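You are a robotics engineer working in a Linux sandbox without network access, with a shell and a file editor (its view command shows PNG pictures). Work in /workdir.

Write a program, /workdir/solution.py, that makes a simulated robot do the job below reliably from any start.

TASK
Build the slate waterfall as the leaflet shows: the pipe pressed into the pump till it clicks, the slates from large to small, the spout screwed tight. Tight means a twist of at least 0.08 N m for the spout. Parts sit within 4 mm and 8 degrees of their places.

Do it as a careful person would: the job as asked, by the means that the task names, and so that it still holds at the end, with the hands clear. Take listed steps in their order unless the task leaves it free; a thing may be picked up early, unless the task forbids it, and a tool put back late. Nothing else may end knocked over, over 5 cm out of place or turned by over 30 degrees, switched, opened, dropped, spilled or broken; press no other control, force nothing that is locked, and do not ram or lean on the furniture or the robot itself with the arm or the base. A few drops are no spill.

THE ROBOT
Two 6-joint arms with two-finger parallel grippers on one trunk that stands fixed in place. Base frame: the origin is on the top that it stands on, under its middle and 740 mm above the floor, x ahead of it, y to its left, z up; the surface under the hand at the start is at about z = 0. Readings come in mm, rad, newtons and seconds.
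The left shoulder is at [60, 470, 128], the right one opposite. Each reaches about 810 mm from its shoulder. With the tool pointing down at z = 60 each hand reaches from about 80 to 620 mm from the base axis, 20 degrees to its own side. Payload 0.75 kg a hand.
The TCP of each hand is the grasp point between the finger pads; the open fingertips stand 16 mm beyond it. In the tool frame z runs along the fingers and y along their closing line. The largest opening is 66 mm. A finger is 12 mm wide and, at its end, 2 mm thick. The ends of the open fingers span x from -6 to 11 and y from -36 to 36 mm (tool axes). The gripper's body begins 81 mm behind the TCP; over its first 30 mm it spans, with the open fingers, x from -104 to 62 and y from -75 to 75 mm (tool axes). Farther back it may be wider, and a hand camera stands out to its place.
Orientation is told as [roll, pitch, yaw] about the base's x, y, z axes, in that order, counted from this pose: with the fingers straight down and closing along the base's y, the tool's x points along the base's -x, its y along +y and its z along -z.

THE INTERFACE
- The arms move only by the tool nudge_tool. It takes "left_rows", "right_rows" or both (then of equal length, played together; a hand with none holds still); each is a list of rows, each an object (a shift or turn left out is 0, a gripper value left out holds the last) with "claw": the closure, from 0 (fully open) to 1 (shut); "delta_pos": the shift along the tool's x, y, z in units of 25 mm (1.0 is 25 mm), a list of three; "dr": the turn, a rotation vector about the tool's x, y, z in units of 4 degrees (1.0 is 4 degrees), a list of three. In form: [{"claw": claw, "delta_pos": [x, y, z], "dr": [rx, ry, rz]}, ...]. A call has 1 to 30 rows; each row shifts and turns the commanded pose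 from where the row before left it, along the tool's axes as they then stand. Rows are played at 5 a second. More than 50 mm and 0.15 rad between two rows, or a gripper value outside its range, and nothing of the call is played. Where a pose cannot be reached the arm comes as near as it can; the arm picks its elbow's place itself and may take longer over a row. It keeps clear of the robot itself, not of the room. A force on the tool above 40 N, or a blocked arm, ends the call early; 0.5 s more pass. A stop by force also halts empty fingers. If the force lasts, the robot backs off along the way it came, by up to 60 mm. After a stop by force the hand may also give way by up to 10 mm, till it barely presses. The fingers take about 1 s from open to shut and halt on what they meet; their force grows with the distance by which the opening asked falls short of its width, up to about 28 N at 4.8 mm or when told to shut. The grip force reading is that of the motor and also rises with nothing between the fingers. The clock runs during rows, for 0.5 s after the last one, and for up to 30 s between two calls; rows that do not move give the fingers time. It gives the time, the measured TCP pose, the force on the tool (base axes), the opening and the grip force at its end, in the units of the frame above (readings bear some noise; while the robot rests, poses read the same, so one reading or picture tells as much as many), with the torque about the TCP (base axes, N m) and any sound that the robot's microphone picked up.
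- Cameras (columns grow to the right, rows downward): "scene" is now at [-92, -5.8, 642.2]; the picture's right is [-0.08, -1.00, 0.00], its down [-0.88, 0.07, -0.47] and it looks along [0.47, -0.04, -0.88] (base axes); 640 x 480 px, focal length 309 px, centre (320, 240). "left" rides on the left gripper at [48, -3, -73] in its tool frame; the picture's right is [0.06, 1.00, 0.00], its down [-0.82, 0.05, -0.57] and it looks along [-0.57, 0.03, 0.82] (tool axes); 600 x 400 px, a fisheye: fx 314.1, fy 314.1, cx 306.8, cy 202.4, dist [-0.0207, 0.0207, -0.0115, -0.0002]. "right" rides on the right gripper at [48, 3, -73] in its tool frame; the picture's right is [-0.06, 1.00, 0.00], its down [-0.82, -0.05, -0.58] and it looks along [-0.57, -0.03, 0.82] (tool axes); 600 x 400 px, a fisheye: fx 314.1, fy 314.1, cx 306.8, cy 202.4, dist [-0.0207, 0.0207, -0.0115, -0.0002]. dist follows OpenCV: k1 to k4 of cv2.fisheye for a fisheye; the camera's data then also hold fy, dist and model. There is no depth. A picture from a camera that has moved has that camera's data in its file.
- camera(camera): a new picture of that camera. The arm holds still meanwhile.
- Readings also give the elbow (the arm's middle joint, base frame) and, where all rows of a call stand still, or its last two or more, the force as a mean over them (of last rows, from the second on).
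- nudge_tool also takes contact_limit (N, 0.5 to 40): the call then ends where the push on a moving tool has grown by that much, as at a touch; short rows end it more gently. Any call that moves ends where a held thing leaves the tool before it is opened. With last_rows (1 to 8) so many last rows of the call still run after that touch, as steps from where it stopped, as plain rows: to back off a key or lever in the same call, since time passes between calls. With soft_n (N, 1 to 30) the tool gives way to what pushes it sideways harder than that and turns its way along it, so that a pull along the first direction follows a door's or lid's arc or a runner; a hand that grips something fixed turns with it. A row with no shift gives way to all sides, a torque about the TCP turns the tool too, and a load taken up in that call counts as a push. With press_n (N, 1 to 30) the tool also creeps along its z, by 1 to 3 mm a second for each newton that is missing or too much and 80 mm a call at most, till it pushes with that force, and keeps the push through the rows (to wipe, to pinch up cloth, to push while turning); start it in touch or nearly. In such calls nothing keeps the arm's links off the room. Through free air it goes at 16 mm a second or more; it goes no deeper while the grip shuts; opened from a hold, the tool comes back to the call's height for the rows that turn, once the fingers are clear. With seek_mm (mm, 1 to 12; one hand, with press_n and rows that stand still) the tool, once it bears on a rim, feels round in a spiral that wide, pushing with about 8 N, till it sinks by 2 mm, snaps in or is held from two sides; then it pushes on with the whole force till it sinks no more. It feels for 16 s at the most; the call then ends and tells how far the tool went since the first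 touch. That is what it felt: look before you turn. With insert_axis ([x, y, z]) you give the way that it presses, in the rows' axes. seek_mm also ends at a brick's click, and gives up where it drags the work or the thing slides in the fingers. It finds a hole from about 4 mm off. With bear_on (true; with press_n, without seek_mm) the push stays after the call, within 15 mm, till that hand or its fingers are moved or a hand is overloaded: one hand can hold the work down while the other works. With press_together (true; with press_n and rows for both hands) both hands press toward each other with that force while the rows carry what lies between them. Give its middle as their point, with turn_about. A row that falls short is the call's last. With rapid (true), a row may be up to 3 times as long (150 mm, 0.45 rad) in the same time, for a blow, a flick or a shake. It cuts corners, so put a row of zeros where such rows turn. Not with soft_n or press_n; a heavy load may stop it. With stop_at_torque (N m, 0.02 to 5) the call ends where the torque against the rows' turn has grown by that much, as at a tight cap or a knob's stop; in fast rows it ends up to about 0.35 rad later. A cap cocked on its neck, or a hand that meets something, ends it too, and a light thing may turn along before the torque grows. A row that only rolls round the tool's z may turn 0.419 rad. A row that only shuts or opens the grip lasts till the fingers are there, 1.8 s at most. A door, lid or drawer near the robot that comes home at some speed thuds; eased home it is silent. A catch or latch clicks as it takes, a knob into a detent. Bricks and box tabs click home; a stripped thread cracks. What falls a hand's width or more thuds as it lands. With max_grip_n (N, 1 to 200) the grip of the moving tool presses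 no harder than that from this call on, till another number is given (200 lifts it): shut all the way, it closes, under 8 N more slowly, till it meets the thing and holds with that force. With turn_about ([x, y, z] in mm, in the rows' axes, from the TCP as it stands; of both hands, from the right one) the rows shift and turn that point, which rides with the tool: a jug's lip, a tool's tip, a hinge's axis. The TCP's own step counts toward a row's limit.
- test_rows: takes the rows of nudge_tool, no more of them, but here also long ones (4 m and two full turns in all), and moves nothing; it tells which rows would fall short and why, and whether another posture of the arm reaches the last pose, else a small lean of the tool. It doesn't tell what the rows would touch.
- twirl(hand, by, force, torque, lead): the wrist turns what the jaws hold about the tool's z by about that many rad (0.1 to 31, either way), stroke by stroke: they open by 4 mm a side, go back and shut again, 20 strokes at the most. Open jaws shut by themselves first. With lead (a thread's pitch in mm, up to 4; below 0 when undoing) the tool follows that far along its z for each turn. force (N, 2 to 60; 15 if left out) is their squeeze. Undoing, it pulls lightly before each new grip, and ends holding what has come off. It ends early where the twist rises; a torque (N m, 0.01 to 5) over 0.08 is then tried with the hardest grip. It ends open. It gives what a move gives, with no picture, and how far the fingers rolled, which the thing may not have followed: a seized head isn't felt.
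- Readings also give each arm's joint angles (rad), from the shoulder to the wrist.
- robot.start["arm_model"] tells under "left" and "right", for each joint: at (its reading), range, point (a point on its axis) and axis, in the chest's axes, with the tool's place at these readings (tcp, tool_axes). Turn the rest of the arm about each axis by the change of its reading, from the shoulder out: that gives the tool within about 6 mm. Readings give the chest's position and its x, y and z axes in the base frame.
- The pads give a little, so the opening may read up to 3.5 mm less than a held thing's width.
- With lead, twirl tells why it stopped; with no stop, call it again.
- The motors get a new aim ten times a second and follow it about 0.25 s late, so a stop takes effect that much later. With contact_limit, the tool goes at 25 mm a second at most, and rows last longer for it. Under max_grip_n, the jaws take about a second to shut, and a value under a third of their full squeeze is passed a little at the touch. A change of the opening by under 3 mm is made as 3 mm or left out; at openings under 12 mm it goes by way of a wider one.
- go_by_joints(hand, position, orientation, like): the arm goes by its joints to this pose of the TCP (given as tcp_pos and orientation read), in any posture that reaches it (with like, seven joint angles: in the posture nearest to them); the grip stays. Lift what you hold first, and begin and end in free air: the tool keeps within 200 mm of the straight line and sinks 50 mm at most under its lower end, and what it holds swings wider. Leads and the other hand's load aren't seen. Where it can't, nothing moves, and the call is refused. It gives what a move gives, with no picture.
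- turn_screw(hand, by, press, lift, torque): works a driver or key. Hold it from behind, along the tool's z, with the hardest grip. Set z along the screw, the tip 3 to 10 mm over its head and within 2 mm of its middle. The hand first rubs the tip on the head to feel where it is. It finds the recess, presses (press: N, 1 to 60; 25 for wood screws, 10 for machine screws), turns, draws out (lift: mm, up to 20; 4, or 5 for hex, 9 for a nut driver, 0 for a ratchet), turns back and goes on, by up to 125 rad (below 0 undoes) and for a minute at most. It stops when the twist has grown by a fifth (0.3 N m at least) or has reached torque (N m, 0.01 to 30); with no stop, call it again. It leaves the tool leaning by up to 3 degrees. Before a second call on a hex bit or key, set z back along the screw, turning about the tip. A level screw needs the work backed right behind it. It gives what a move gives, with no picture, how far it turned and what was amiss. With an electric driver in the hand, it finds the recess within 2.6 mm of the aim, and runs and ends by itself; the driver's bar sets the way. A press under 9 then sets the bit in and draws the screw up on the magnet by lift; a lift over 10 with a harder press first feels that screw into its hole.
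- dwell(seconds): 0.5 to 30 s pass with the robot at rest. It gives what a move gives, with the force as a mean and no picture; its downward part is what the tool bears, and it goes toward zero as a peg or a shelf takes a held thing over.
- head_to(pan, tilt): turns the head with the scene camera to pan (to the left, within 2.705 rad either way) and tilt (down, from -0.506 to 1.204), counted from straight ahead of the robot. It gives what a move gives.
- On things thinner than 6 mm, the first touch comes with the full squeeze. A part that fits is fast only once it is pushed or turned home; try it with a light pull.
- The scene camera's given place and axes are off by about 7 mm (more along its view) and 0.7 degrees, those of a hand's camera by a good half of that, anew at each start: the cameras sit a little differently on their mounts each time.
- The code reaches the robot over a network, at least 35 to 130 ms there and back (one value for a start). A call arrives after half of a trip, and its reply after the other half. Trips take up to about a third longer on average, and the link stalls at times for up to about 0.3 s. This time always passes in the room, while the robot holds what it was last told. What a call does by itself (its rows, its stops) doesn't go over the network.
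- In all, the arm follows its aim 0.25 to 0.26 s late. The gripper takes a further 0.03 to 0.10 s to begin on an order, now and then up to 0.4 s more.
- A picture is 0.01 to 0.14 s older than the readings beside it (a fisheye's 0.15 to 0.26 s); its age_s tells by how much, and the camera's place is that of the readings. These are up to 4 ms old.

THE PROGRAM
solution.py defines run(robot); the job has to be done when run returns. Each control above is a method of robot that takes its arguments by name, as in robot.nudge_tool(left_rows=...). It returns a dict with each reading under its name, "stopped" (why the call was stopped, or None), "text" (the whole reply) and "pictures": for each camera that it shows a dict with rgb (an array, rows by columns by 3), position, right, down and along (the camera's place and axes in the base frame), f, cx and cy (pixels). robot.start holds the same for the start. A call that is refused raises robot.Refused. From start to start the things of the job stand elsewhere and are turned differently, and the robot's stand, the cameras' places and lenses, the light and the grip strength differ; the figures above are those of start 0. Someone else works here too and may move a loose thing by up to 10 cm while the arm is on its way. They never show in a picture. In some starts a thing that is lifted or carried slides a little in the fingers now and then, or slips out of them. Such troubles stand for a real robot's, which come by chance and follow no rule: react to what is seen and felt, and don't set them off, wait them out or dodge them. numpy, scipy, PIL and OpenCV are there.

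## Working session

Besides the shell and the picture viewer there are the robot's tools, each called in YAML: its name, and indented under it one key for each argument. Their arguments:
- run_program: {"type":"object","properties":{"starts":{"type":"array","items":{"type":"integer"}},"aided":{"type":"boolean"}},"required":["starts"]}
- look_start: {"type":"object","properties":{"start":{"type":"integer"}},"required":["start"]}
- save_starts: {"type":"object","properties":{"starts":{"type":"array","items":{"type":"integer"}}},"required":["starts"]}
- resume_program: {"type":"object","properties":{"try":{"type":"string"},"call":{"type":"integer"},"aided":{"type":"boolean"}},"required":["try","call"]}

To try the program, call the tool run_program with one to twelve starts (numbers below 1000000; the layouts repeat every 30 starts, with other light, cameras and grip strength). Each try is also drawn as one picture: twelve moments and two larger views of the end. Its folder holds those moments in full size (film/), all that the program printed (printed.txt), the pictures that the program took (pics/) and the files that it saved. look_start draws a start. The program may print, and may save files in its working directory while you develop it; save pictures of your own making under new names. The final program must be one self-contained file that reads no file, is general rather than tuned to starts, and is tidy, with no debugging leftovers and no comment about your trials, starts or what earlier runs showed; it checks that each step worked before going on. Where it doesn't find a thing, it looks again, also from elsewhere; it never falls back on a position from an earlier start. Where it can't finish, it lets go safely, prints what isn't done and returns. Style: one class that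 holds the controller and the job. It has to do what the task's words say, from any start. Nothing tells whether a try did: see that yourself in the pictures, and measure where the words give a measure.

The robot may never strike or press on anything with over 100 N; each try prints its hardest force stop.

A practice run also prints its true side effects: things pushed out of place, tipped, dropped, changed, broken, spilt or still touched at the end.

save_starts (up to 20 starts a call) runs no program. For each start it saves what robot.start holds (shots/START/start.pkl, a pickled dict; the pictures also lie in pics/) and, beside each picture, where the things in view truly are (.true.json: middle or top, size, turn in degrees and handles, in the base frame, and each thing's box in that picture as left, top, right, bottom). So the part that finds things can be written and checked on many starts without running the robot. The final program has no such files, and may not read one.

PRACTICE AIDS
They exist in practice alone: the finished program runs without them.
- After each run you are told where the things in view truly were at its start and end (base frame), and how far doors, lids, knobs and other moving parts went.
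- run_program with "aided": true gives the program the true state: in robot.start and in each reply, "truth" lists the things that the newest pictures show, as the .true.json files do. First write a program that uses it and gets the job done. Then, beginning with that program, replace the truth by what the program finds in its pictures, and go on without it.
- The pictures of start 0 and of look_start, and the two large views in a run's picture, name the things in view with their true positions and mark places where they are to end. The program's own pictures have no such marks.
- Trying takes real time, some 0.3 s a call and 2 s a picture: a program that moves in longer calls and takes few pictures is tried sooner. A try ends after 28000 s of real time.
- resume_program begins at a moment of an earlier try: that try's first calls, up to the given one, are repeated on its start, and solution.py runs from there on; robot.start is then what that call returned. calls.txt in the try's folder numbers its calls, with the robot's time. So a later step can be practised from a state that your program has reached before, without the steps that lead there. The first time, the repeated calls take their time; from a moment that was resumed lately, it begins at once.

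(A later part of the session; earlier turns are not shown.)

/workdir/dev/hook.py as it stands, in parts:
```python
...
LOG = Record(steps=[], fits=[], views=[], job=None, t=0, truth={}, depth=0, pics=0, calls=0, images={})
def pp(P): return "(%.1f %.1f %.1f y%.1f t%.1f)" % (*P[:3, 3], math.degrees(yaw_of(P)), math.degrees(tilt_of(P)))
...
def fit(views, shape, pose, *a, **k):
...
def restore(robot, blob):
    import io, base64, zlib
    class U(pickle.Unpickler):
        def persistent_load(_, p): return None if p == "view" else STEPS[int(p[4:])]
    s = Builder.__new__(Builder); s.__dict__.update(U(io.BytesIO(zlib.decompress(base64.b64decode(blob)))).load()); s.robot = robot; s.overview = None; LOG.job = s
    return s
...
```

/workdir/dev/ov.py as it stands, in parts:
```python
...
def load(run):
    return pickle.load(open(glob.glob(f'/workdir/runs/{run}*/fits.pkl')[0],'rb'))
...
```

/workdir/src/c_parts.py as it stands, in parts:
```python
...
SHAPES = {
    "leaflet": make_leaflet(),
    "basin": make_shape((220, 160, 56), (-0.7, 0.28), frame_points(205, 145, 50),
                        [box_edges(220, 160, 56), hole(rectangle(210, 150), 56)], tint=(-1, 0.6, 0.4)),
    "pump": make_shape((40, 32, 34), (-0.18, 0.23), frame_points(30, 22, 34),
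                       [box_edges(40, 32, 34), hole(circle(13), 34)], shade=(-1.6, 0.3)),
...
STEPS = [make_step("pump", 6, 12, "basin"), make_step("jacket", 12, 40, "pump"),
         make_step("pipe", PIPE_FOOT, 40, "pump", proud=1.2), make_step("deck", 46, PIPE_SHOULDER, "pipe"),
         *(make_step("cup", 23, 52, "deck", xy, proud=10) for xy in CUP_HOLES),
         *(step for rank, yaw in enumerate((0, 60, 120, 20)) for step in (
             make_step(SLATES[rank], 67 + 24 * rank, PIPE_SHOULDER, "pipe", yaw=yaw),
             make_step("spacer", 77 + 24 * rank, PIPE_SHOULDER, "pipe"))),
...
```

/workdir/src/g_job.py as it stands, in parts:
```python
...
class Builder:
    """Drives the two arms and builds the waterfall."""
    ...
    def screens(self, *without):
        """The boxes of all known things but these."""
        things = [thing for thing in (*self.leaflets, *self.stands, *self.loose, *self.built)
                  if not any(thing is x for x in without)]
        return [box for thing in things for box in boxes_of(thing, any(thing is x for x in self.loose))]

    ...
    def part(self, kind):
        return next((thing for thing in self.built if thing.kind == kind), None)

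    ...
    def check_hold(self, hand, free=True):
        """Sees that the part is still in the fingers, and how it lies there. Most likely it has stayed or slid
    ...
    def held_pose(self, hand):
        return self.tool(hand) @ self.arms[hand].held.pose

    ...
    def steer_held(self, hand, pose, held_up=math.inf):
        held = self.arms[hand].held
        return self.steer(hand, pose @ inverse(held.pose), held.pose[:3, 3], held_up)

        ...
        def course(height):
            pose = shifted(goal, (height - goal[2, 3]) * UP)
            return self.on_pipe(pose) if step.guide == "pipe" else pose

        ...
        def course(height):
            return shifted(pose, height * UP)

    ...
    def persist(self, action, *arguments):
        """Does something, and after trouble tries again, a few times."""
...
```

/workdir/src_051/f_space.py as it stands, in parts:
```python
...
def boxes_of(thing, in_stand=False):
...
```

```bash
cd /workdir; W=150 ./st 053_start179 053_start150 053_start152 053_start153 053_start154 053_start155 | grep -v "heard: snap"; for n in 159 165; do echo; grep -A32 -m1 "install ======== pipe" runs/053_start$n/log.txt | cut -c1-250; done
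```

```text
## 053_start179 the spout isn't seen in its place rec 7 tests 71 END t=1972 cpu=69 pics=171 
 109 confirm -> False left pump (185.7 344.9 0.0 y146.9 t0.0) 0.82 #30
 176 confirm -> False left jacket (269.2 459.5 0.0 y159.5 t0.0) 0.98 #46
 530 TROUBLE in pick the cup isn't where it was
 619 TROUBLE in pick the cup isn't where it was
 711 TROUBLE in pick the largest slate isn't where it was
 750 put_down (425.0 100.0 0.0 y90.0 t0.0)
1084 TROUBLE in pick the spacer isn't where it was
1349 confirm -> False right spacer (250.5 -577.5 0.0 y0.0 t0.0) 0.61 #684
1360 confirm -> False left spacer (656.1 549.8 0.0 y0.0 t0.0) 0.55 #685
1363 confirm -> False left spacer (676.0 555.3 0.0 y0.0 t0.0) 0.52 #686
1587 TROUBLE in tighten the spout isn't where it was
1608 TROUBLE in tighten the spout isn't where it was
1632 review -> FAULT isn't seen in its place
1641 TROUBLE in tighten the spout isn't where it was
1963 review -> FAULT isn't seen in its place
pump:104 jacket:167 pipe:238 deck:358 cup:439 cup:534 cup:600 cup:623 largest:687 largest:716 spacer:870 large:972 spacer:1070 spacer:1088 middle:1153 spacer:1215 small:1279 spacer:1341 smallest:1429 spout:1485 spout:1589 spout:1610 spout:1643 
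## 053_start150 The waterfall is built. rec 2 tests 292 END t=1808 cpu=47 pics=138 
 576 TROUBLE in pick the cup isn't where it was
 617 TROUBLE in pick the cup isn't where it was
pump:106 jacket:174 pipe:243 deck:361 cup:460 cup:580 cup:621 cup:710 largest:784 spacer:871 large:951 spacer:1024 middle:1092 spacer:1159 small:1229 spacer:1293 smallest:1357 spout:1419 
## 053_start152 The waterfall is built. rec 2 tests 230 END t=1756 cpu=50 pics=154 
 757 TROUBLE in pick the large slate isn't where it was
 764 confirm -> False right large slate (463.1 -505.9 -0.0 y155.4 t0.0) 1.97 #390
 792 put_down (75.0 175.0 0.0 y135.0 t0.0)
1215 confirm -> False left spacer (601.9 530.7 0.0 y0.0 t0.0) 0.60 #611
1220 confirm -> False left spacer (499.0 534.0 0.0 y0.0 t0.0) 0.56 #612
1429 TROUBLE in tighten the spout isn't where it was
pump:92 jacket:146 pipe:204 deck:304 cup:381 cup:538 largest:601 spacer:670 large:743 large:760 spacer:904 middle:1002 spacer:1063 small:1138 spacer:1200 smallest:1287 spout:1347 spout:1431 
## 053_start153 the spout isn't seen in its place rec 1 tests 28 END t=1739 cpu=57 pics=147 
 332 TROUBLE in pick the deck isn't where it was
 342 confirm -> False left deck (451.5 372.8 0.0 y158.2 t0.0) 1.99 #127
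 622 insert -> False rel (2.6 1.0 19.7 y-0.0 t0.4)
 847 insert -> False rel (0.9 1.2 39.9 y-0.1 t0.5)
1122 insert -> False rel (0.4 0.2 52.2 y-0.1 t0.1)
1731 review -> FAULT isn't seen in its place
pump:84 jacket:140 pipe:200 deck:315 deck:335 cup:423 cup:572 largest:654 spacer:722 large:792 spacer:891 middle:957 spacer:1019 small:1082 spacer:1153 smallest:1218 spout:1303 
## 053_start154 The waterfall is built. rec 1 tests 245 END t=2011 cpu=51 pics=155 
 269 put_down (125.0 125.0 0.0 y-90.0 t0.0)
 331 TROUBLE in pick the jacket isn't where it was
 354 confirm -> False left jacket (124.1 120.6 0.0 y-89.1 t0.0) 1.98 #103
pump:107 jacket:230 jacket:335 pipe:438 deck:658 cup:761 cup:851 largest:919 spacer:1002 large:1099 spacer:1180 middle:1276 spacer:1344 small:1413 spacer:1479 smallest:1549 spout:1606 
## 053_start155 the spout isn't seen in its place rec 1 tests 77 END t=1939 cpu=50 pics=161 
 233 TROUBLE in pick the left arm finds no way to the pipe
 559 insert -> False rel (1.2 0.5 15.5 y-0.1 t0.0)
 796 insert -> False rel (1.5 -0.0 55.1 y-0.2 t0.3)
1106 confirm -> False right spacer (632.0 -374.6 0.0 y0.0 t0.0) 0.76 #541
1206 put_down (150.0 -75.0 0.0 y90.0 t0.0)
1426 put_down (150.0 -25.0 0.0 y90.0 t0.0)
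1930 review -> FAULT isn't seen in its place
pump:104 jacket:163 pipe:225 pipe:236 deck:349 cup:434 cup:591 largest:663 spacer:742 large:841 spacer:940 middle:1032 spacer:1099 small:1173 spacer:1314 smallest:1399 spout:1531 

 301 install ======== pipe
 307 confirm -> True left pipe (230.7 418.0 5.0 y0.0 t0.0) 1.53 #77 true riser pipe [222.0, 423.0, 84.0] y-101
 307 pick pipe left lean 41 w 12 cost 6.3 from (230.7 418.0 5.0 y90.0 t0.0) to (301.4 49.5 27.2 y3.7 t0.0)
 322 fit#78 approach pipe sup 0.59 seen 0.93 n84 moved [-3.2 -2.  -0.7] [-0.6  1.9  0. ]
 322 TROUBLE in pick the pipe isn't where it was
 322 recover 
 324 install ======== pipe
 329 confirm -> False left pipe (230.7 418.0 5.0 y0.0 t0.0) 1.53 #79 true riser pipe [222.0, 423.0, 84.0] y-101
 343 survey -> leaflets [array([473. ,  51.3]), array([ 456.9, -830.2]), array([295.4, 962.9])] deck(396,432)1.87 smallest(113,85)0.97 middle(100,-255)0.96 small(590,-293)0.96 largest(284,-195)0.96 large(417,-366)0.95 spacer(199,-329)0.90 spacer(213,
 351 confirm -> False left pipe (216.1 424.1 5.0 y0.0 t0.0) 0.68 #80 true riser pipe [222.0, 423.0, 84.0] y-101
 358 confirm -> False left pipe (200.9 406.4 5.0 y0.0 t0.0) 0.46 #81
 430 calibrated right [0.28, 0.32, 0.25, 0.28, 0.35, 0.29, 0.25, 0.33, 0.3] [ 0.5 -0.4  0.1 -0.6 -2.1  1.3] [-5.5  0.1  1.3]
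 533 TROUBLE in fetch no pipe was found
 533 recover 
 535 install ======== pipe
 546 survey -> leaflets [array([473. ,  51.3]), array([ 456.9, -830.2]), array([295.4, 962.9])] deck(396,432)1.87 smallest(120,86)0.97 middle(100,-255)0.96 largest(284,-195)0.96 small(590,-293)0.96 large(417,-366)0.95 spacer(199,-329)0.90 spacer(213,
 555 confirm -> False left pipe (214.5 422.9 5.0 y0.0 t0.0) 0.61 #120 true riser pipe [222.0, 423.0, 84.0] y-101
 580 confirm -> False left pipe (231.7 418.6 5.0 y0.0 t0.0) 0.79 #121 true riser pipe [222.0, 423.0, 84.0] y-101
 687 TROUBLE in fetch no pipe was found
 687 recover 
 689 install ======== pipe
 700 survey -> leaflets [array([473. ,  51.3]), array([ 456.9, -830.2]), array([295.4, 962.9])] deck(396,432)1.87 smallest(120,86)0.97 largest(284,-195)0.96 middle(100,-255)0.96 small(590,-293)0.96 large(417,-366)0.95 spacer(199,-329)0.90 spacer(213,
 711 confirm -> False left pipe (215.7 424.4 5.0 y0.0 t0.0) 0.58 #122 true riser pipe [222.0, 423.0, 84.0] y-101
 718 confirm -> False left pipe (226.2 423.5 5.0 y0.0 t0.0) 0.54 #123 true riser pipe [222.0, 423.0, 84.0] y-101
 845 TROUBLE in fetch no pipe was found
 845 recover 
 847 install ======== pipe
 858 survey -> leaflets [array([473. ,  51.3]), array([ 456.9, -830.2]), array([295.4, 962.9])] deck(396,432)1.87 smallest(120,86)0.97 largest(284,-195)0.96 middle(100,-255)0.96 small(590,-293)0.96 large(417,-366)0.95 spacer(199,-329)0.90 spacer(213,
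 866 confirm -> False left pipe (220.0 427.0 5.0 y0.0 t0.0) 0.61 #124 true riser pipe [222.0, 423.0, 84.0] y-101
 891 confirm -> True left pipe (225.6 423.3 5.0 y0.0 t0.0) 1.61 #126 true riser pipe [222.0, 423.0, 84.0] y-101
 891 plan_relay -> None
 891 pick pipe left lean 41 w 12 cost 11.1 from (225.6 423.3 5.0 y90.0 t0.0) to (301.4 49.5 27.2 y3.7 t0.0)
 906 fit#127 approach pipe sup 0.44 seen 0.92 n82 moved [ 1.4 -3.9 -0. ] [-1.6 -0.3  0. ]

 280 install ======== pipe
 289 confirm -> True left pipe (225.6 594.6 5.0 y0.0 t0.0) 1.86 #74 true riser pipe [228.0, 593.0, 84.0] y-87
 289 pick pipe left lean 41 w 12 cost 5.5 from (225.6 594.6 5.0 y-15.0 t0.0) to (385.2 256.2 27.2 y61.6 t0.0)
 289 TROUBLE in pick the left arm finds no way to the pipe
 289 recover 
 292 install ======== pipe
 298 confirm -> True left pipe (224.9 596.0 5.0 y0.0 t0.0) 1.92 #76 true riser pipe [228.0, 593.0, 84.0] y-87
 298 pick pipe left lean 41 w 12 cost 5.5 from (224.9 596.0 5.0 y120.0 t0.0) to (385.2 256.2 27.2 y61.6 t0.0)
 310 fit#77 approach pipe sup 0.92 seen 0.96 n90 moved [-0.2 -0.1 -0.4] [0.  0.2 0. ]
 320 steps 83:-0.8,-1.0,-0.8|1 73:0.1,-3.0,-1.9|2 65:0.8,-0.6,-0.8|2 58:0.9,-0.2,0.3|3 52:1.1,0.2,0.2|2 47:-0.2,0.2,-0.0|2 43:-0.5,0.4,-1.0|1
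 326 check_hold -> #78 sup 0.90 moved [ 0.   0.4 -1.5] [0.2 0.  0. ] at (224.7 594.0 99.0 y120.0 t0.4) w10.5
 326 pick -> width 10.5
 326 place left
 332 check_hold -> #79 sup 0.90 moved [-0. -0. -0.] [-0.  0.  0.] at (382.9 255.4 99.4 y61.5 t0.4) w10.5
 335 check_hold -> #80 sup 0.90 moved [-0.  0.  0.] [0. 0. 0.] at (384.6 254.1 68.5 y61.5 t0.6) w10.5
 335 fit#81 check_guide basin sup 0.98 seen 0.44 n95 moved [-0.   1.  -0.2] [ 0.   0.  -0.1]
 335 fit#82 check_guide pump sup 0.73 seen 0.39 n38 moved [ 1.2  0.  -0. ] [-0.  -0.   0.1]
 339 lower -> 64:0.1,-1.4,-0.9|1 58:-0.1,-1.9,-1.0|1 53:0.3,0.4,-0.7|2 49:0.2,1.4,-1.6|2 46:0.8,0.2,0.8|1
 379 enter -> True after 51 steps: 43:0.3,-1.0,-0.5|-2 40:-0.4,-0.3,1.0|2 36:1.1,0.5,1.4|6 43:-0.9,-1.1,1.0|-3 40:-0.2,-0.2,-0.3|2 36:0.4,1.4,2.0|5 43:1.1,-0.7,-0.3|-3 40:1.4,-1.6,2.1|-0 36:1.5,0.3,1.6|6 43:-0.8,0.3,-0.6|-2 40:-0.6,-1.0,-1.9|1 36:0.8
 383 lower -> 28:2.7,2.5,2.7|6 25:2.0,0.2,0.7|4 22:-0.2,-0.3,-2.0|2 19:-0.4,0.9,-0.5|2 16:-0.2,1.0,-0.5|2
 384 check_hold -> ASKEW #87 sup 0.90 moved [0. 0. 0.] [0. 0. 0.] at (384.9 256.2 15.2 y61.7 t0.3) w10.7
 384 insert -> False rel (0.9 1.0 -10.8 y0.0 t0.3)
 390 check_hold -> #110 sup 0.70 moved [ 0.  -2.8  2.1] [-3.6 -0.   0. ] at (387.1 253.1 71.0 y61.8 t3.5) w10.7
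 390 fit#111 check_guide basin sup 0.98 seen 0.44 n96 moved [-0.1  0.8 -0.1] [ 0.  0. -0.]
 390 fit#112 check_guide pump sup 0.78 seen 0.40 n39 moved [-0.4 -0.4 -0.2] [ 0.  -0.  -0.1]
 394 lower -> 64:-0.1,-0.6,-0.3|-1 58:-0.1,-1.0,0.4|2 53:-0.3,-0.6,0.1|2 49:-0.6,-0.6,-0.7|2 46:-0.5,0.7,0.2|2
 397 enter -> True after 4 steps: 45:0.2,0.1,0.3|0 42:0.7,-0.8,0.3|1 38:-1.3,0.5,-0.2|2 36:-1.6,-0.5,-1.3|1
 401 lower -> 28:-1.3,-0.5,-0.8|2 25:-1.9,0.1,-0.2|1 22:-0.1,-0.2,0.7|1 19:0.5,-1.0,0.2|1 16:-0.1,-0.1,0.5|2
 402 check_hold -> #117 sup 0.70 moved [0. 0. 0.] [0. 0. 0.] at (384.6 255.6 16.0 y61.5 t0.1) w10.7
 402 insert -> False rel (0.0 0.4 -10.0 y-0.0 t0.1)
 408 check_hold -> #122 sup 0.70 moved [0.  0.2 1.3] [ 0.1 -0.   0. ] at (384.7 254.5 69.4 y61.6 t0.2) w10.7
 408 fit#123 check_guide basin sup 0.98 seen 0.42 n91 moved [-0.   0.8 -0.1] [ 0.  0. -0.]
 408 fit#124 check_guide pump sup 0.81 seen 0.43 n42 moved [-0.2 -0.  -0.2] [-0.  -0.  -0.1]
```

```bash
cd /workdir/dev; python3 ov.py 053_start159 77 78 79 80 121 126 127 77f 79f 121f
```

```text
(no output)
```

View /workdir/view/a.png

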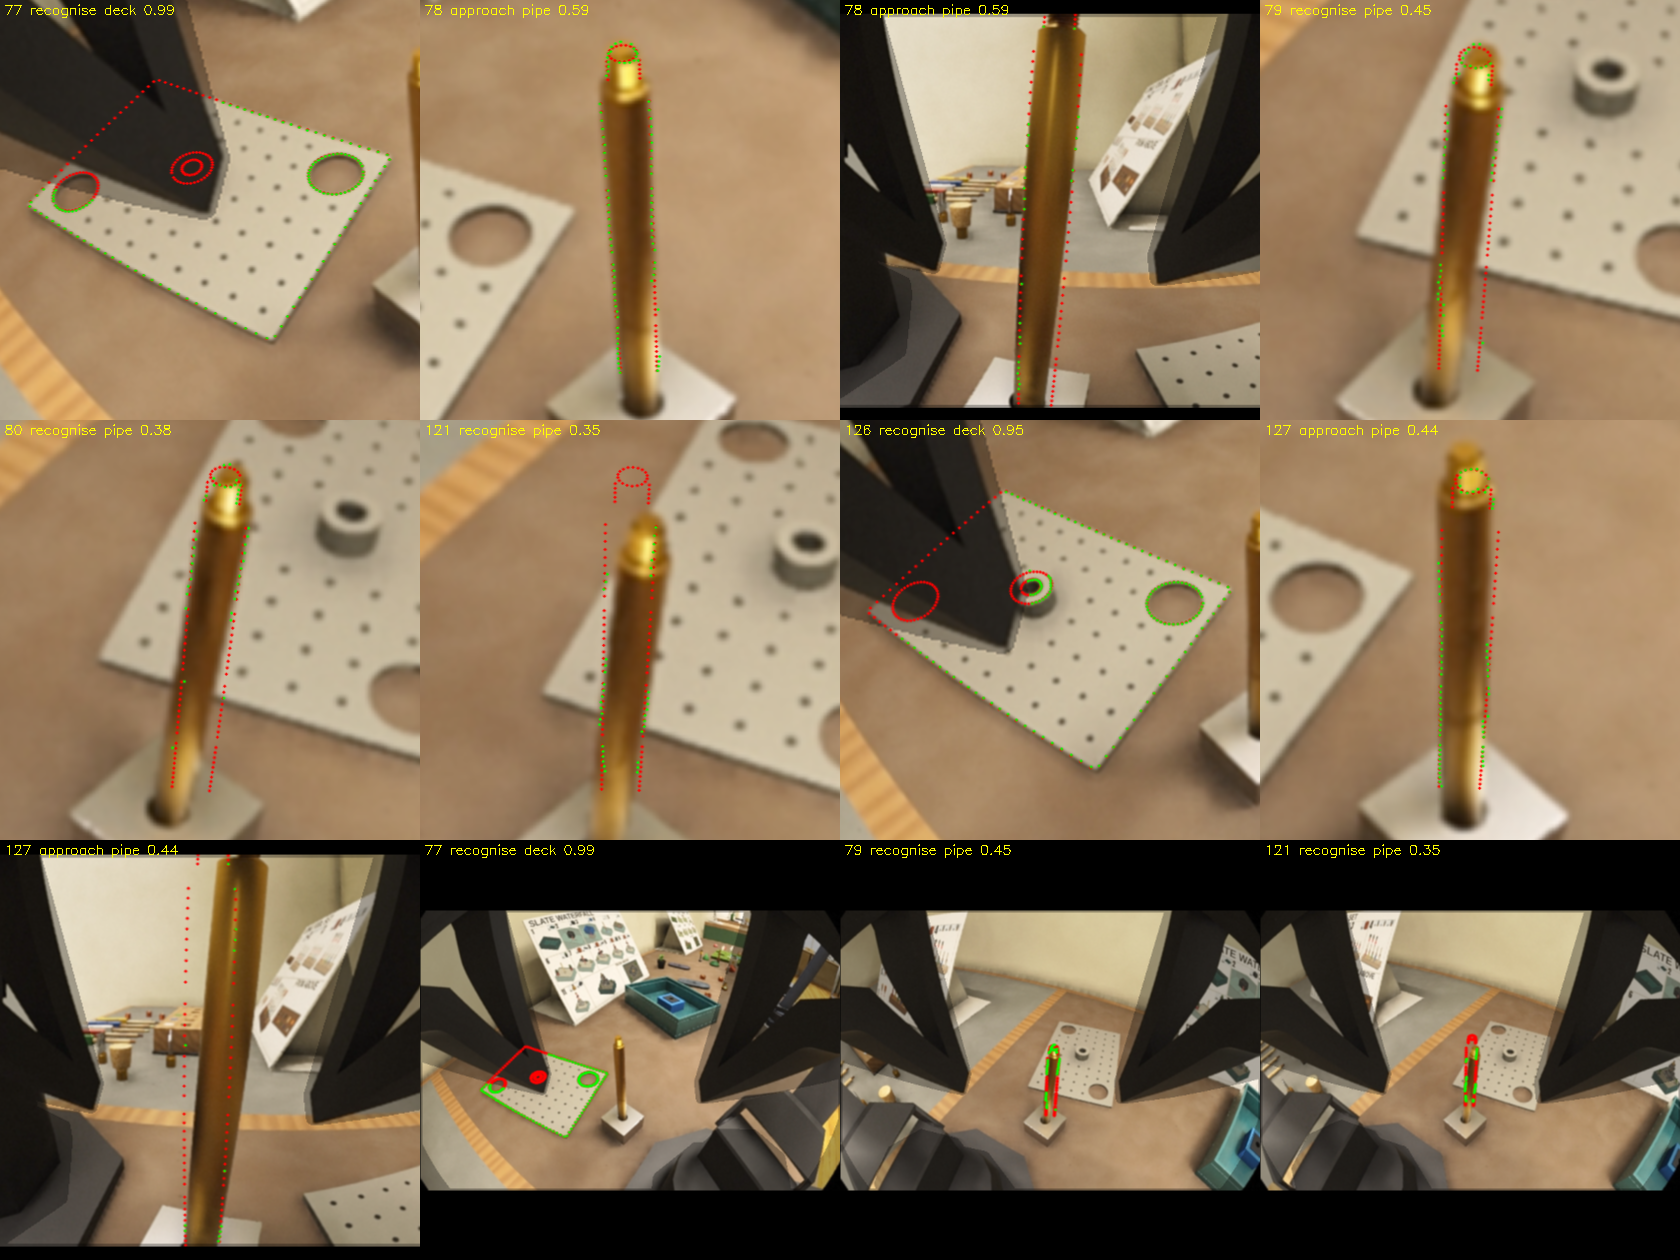

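```bash
cd /workdir; sed -n 60,110p src/d_find.py; cd dev; python3 ov.py 053_start165 77 78 80 82 83 88 110 117; grep "enter -> True after 51" ../runs/053_start165/log.txt; python3 - <<'EOF'
from lib import *
S=pickle.load(open('/workdir/runs/053_start165/steps.pkl','rb'))
print(" ".join("%.1f,%.1f,%.1f|%.0f"%(*x['miss'],x['force'][2]) for x in S if 339<x['t']<384))
EOF
```

```text
        pose = search(view, shape, pose, 6 + 1.5 * spacing, turns, alike=alike)
        result = fit([view], shape, pose, slide_spread(shape))
        found.append(Record(kind=kind, pose=result.pose, score=rate(view, kind, result, alike)))
    return sorted(found, key=lambda thing: -thing.score)


def rate(view, kind, result, alike):
    """How well (0 to 1) a fitted part agrees with the picture in edges and colour."""
    shape = SHAPES[kind]
    colour = colour_share(view, alike, apply(result.pose, shape.patch))
    colour -= 0.5 * colour_share(view, alike, apply(result.pose, shape.fringe))
    edges = result.support * min(1, 0.5 + result.seen * 0.7) * (1.2 if shape.leafy and view.hand else 1)
    return edges * np.clip((0.6 if view.hand else 0.35) + colour, 0, 1)


def stand_support(view, pipe_pose):
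    """How well the pipe's stand shows under a pipe."""
    shape = SHAPES["stand"]
    pose = search(view, shape, upright(*pipe_pose[:2, 3]), 8, np.radians(np.arange(0, 90, 10)))
    return fit([view], shape, pose, slide_spread(shape)).support


def gather(views, kind, corners=TABLE):
    """Candidates from several views, each scored by all of the views that show its place."""
    found = [(view, hint) for view in views for hint in detect(view, kind, corners)]
    for view, hint in found if kind == "pipe" else ():
        hint.score *= 0.4 + 0.6 * stand_support(view, hint.pose)
    hints = []
    for _, hint in sorted(found, key=lambda pair: -pair[1].score):
        if all(apart(hint, other) > 20 for other in hints):
            scores = [max([other.score for source, other in found if source is view and apart(hint, other) <= 20],
                          default=0.2) for view in views if sample(view.free, pixels(view, hint.pose[:3, 3])) > 0.99]
            hints.append(Record(kind=kind, pose=hint.pose, score=(hint.score + np.mean(scores or [0.2])) / 2))
    return hints


def apart(thing, other):
    return norm(thing.pose[:2, 3] - other.pose[:2, 3])


def overlap(thing, other):
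    """Whether the middle of one thing lies within, or right at, the other."""
    return any((np.abs(apply(inverse(a.pose), b.pose[:3, 3])[:2]) < np.array(SHAPES[a.kind].size[:2]) / 2 + 5).all()
               for a, b in ((thing, other), (other, thing)))


def clutter(view):
    """For each pixel, how unlike (0 to 1) the bare table it is, in the light or in a shadow."""
    contrast = beside_table(view)
    tinted = np.hypot(contrast[..., 1], contrast[..., 2]) / 0.1 - 1
    return np.clip(np.maximum(tinted, np.abs(contrast[..., 0] + 0.2) / 0.2 - 2.5), 0, 1) * view.free
 379 enter -> True after 51 steps: 43:0.3,-1.0,-0.5|-2 40:-0.4,-0.3,1.0|2 36:1.1,0.5,1.4|6 43:-0.9,-1.1,1.0|-3 40:-0.2,-0.2,-0.3|2 36:0.4,1.4,2.0|5 43:1.1,-0.7,-0.3|-3 40:1.4,-1.6,2.1|-0 36:1.5,0.3,1.6|6 43:-0.8,0.3,-0.6|-2 40:-0.6,-1.0,-1.9|1 36:0.8,1.6,0.6|5 33:2.0,3.3,2.0|6 31:3.2,3.1,3.3|8
-0.1,0.6,0.8|0 0.7,-0.8,0.3|3 1.0,-0.6,2.6|8 -0.5,-1.6,-2.1|-4 -1.2,-0.1,-0.2|-2 -0.6,0.5,1.6|2 -1.1,-1.3,0.4|-4 -1.2,0.7,-0.2|2 -0.6,0.8,2.5|5 -1.4,2.4,-1.7|-3 -0.5,-0.1,1.0|-0 0.3,1.1,2.0|8 0.0,-0.6,-0.5|-5 -0.1,-1.2,1.8|2 0.0,0.9,1.8|5 -2.2,-3.0,1.2|-4 -0.9,-1.5,2.1|2 0.5,-0.7,2.2|6 2.8,-0.2,-1.9|-3 1.8,-0.7,0.4|-2 0.5,0.6,2.1|7 -0.5,0.3,-1.1|-4 -0.8,0.2,-1.6|2 0.5,0.6,1.6|6 -0.4,0.1,0.3|-3 -0.5,-0.1,-0.7|1 0.6,1.3,2.1|8 0.7,0.7,1.9|-1 0.4,0.1,2.1|1 0.5,1.5,1.4|7 1.4,1.1,-1.1|-4 0.7,0.4,0.0|-1 1.0,0.6,2.2|6 1.0,1.5,-0.3|-4 0.9,1.0,-1.2|1 1.6,-0.2,2.3|8 0.3,-1.0,-0.5|-2 -0.4,-0.3,1.0|2 1.1,0.5,1.4|6 -0.9,-1.1,1.0|-3 -0.2,-0.2,-0.3|2 0.4,1.4,2.0|5 1.1,-0.7,-0.3|-3 1.4,-1.6,2.1|-0 1.5,0.3,1.6|6 -0.8,0.3,-0.6|-2 -0.6,-1.0,-1.9|1 0.8,1.6,0.6|5 2.0,3.3,2.0|6 3.2,3.1,3.3|8 2.7,2.5,2.7|6 2.0,0.2,0.7|4 -0.2,-0.3,-2.0|2 -0.4,0.9,-0.5|2 -0.2,1.0,-0.5|2
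```

View /workdir/view/a.png

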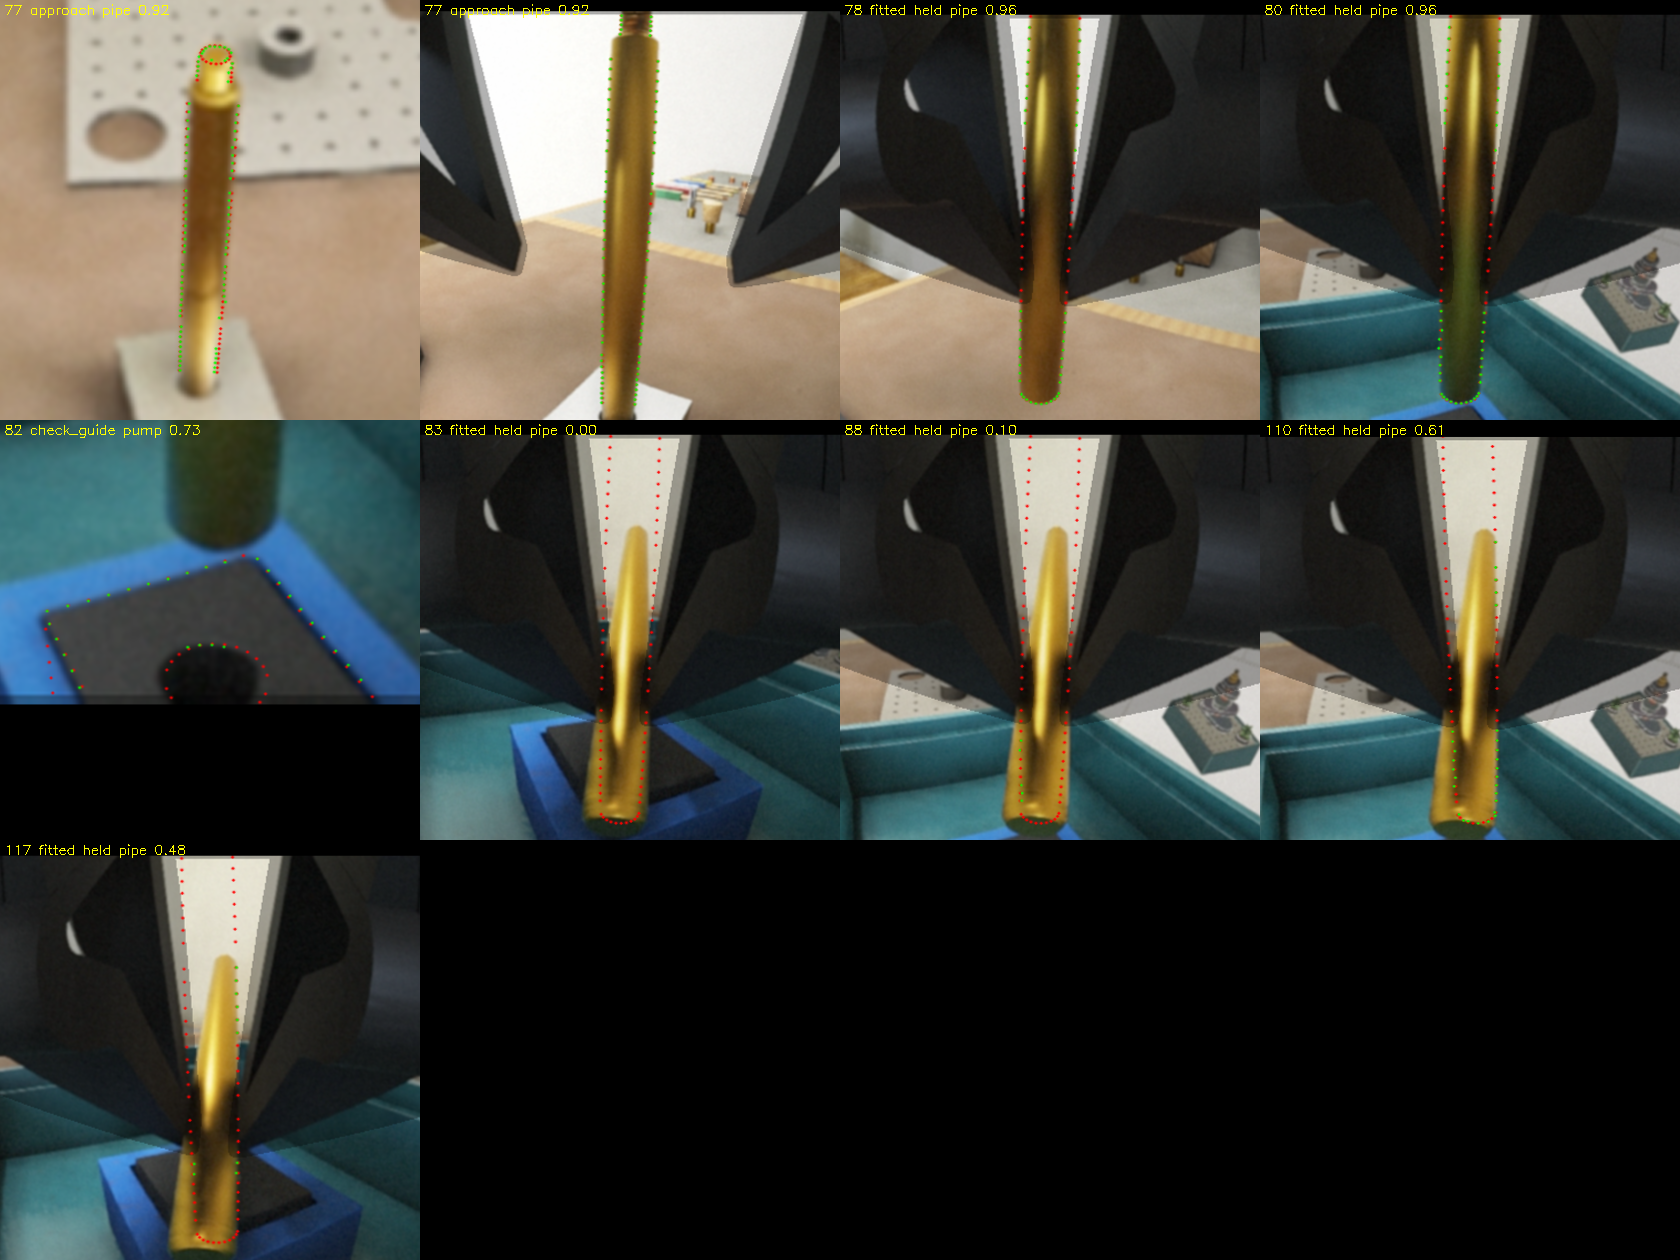

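```bash
cd /workdir; ls runs/053_start165/ck*; cat > dev/exp12.py <<'EOF'
def enter(s, hand, course, step):
    pump = s.part("pump")
    def look(tag):
        view = s.check_hold(hand, free=False); held = boxes_of(Record(kind="pipe", pose=s.held_pose(hand)))
        r = fit([view], SHAPES["pump"], pump.pose, [2, 2, 0.5, 0, 0, 0.01], (6, 4, 3, 2, 2), s.screens(pump) + held)
        print(tag, "#%d" % (len(LOG.fits) - 1), "foot", pp(s.held_pose(hand)), "pump", pp(pump.pose), "->", pp(r.pose), "%.2f" % r.support, "F", s.arms[hand].force, [(t["name"], t["centre"], t["foot_top_z"]) for t in LOG.truth if t["name"] in ("riser pipe", "cordless pump")])
    for z in (46, 46, 43, 41.5, 40, 39):
        s.steer_held(hand, course(z), 0.5)
        if z in (46, 43, 39): look(z)
    raise SystemError("done")
Builder.enter = enter
def _run(robot):
    s = restore(robot, BLOB); s.persist(s.complete, STEPS[2])
EOF
./mkexp runs/053_start165/ck_02_*.pkl exp12.py
```

```text
runs/053_start165/ck_00_47.pkl
runs/053_start165/ck_01_114.pkl
runs/053_start165/ck_02_183.pkl
runs/053_start165/ck_02_183.pkl
```

```bash
cd /workdir; ls; wc -l src/*.py dev/hook.py; cat dev/exp12.py
```

```text
build.sh
dev
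lg
mkexp
pics
runs
shots
solution.py
src
src_040
src_049
src_051
st
start0
view
   236 src/a_math.py
   211 src/b_edges.py
   152 src/c_parts.py
   110 src/d_find.py
    59 src/e_adjust.py
   104 src/f_space.py
  1147 src/g_job.py
   140 dev/hook.py
  2159 total
def enter(s, hand, course, step):
    pump = s.part("pump")
    def look(tag):
        view = s.check_hold(hand, free=False); held = boxes_of(Record(kind="pipe", pose=s.held_pose(hand)))
        r = fit([view], SHAPES["pump"], pump.pose, [2, 2, 0.5, 0, 0, 0.01], (6, 4, 3, 2, 2), s.screens(pump) + held)
        print(tag, "#%d" % (len(LOG.fits) - 1), "foot", pp(s.held_pose(hand)), "pump", pp(pump.pose), "->", pp(r.pose), "%.2f" % r.support, "F", s.arms[hand].force, [(t["name"], t["centre"], t["foot_top_z"]) for t in LOG.truth if t["name"] in ("riser pipe", "cordless pump")])
    for z in (46, 46, 43, 41.5, 40, 39):
        s.steer_held(hand, course(z), 0.5)
        if z in (46, 43, 39): look(z)
    raise SystemError("done")
Builder.enter = enter
def _run(robot):
    s = restore(robot, BLOB); s.persist(s.complete, STEPS[2])
```

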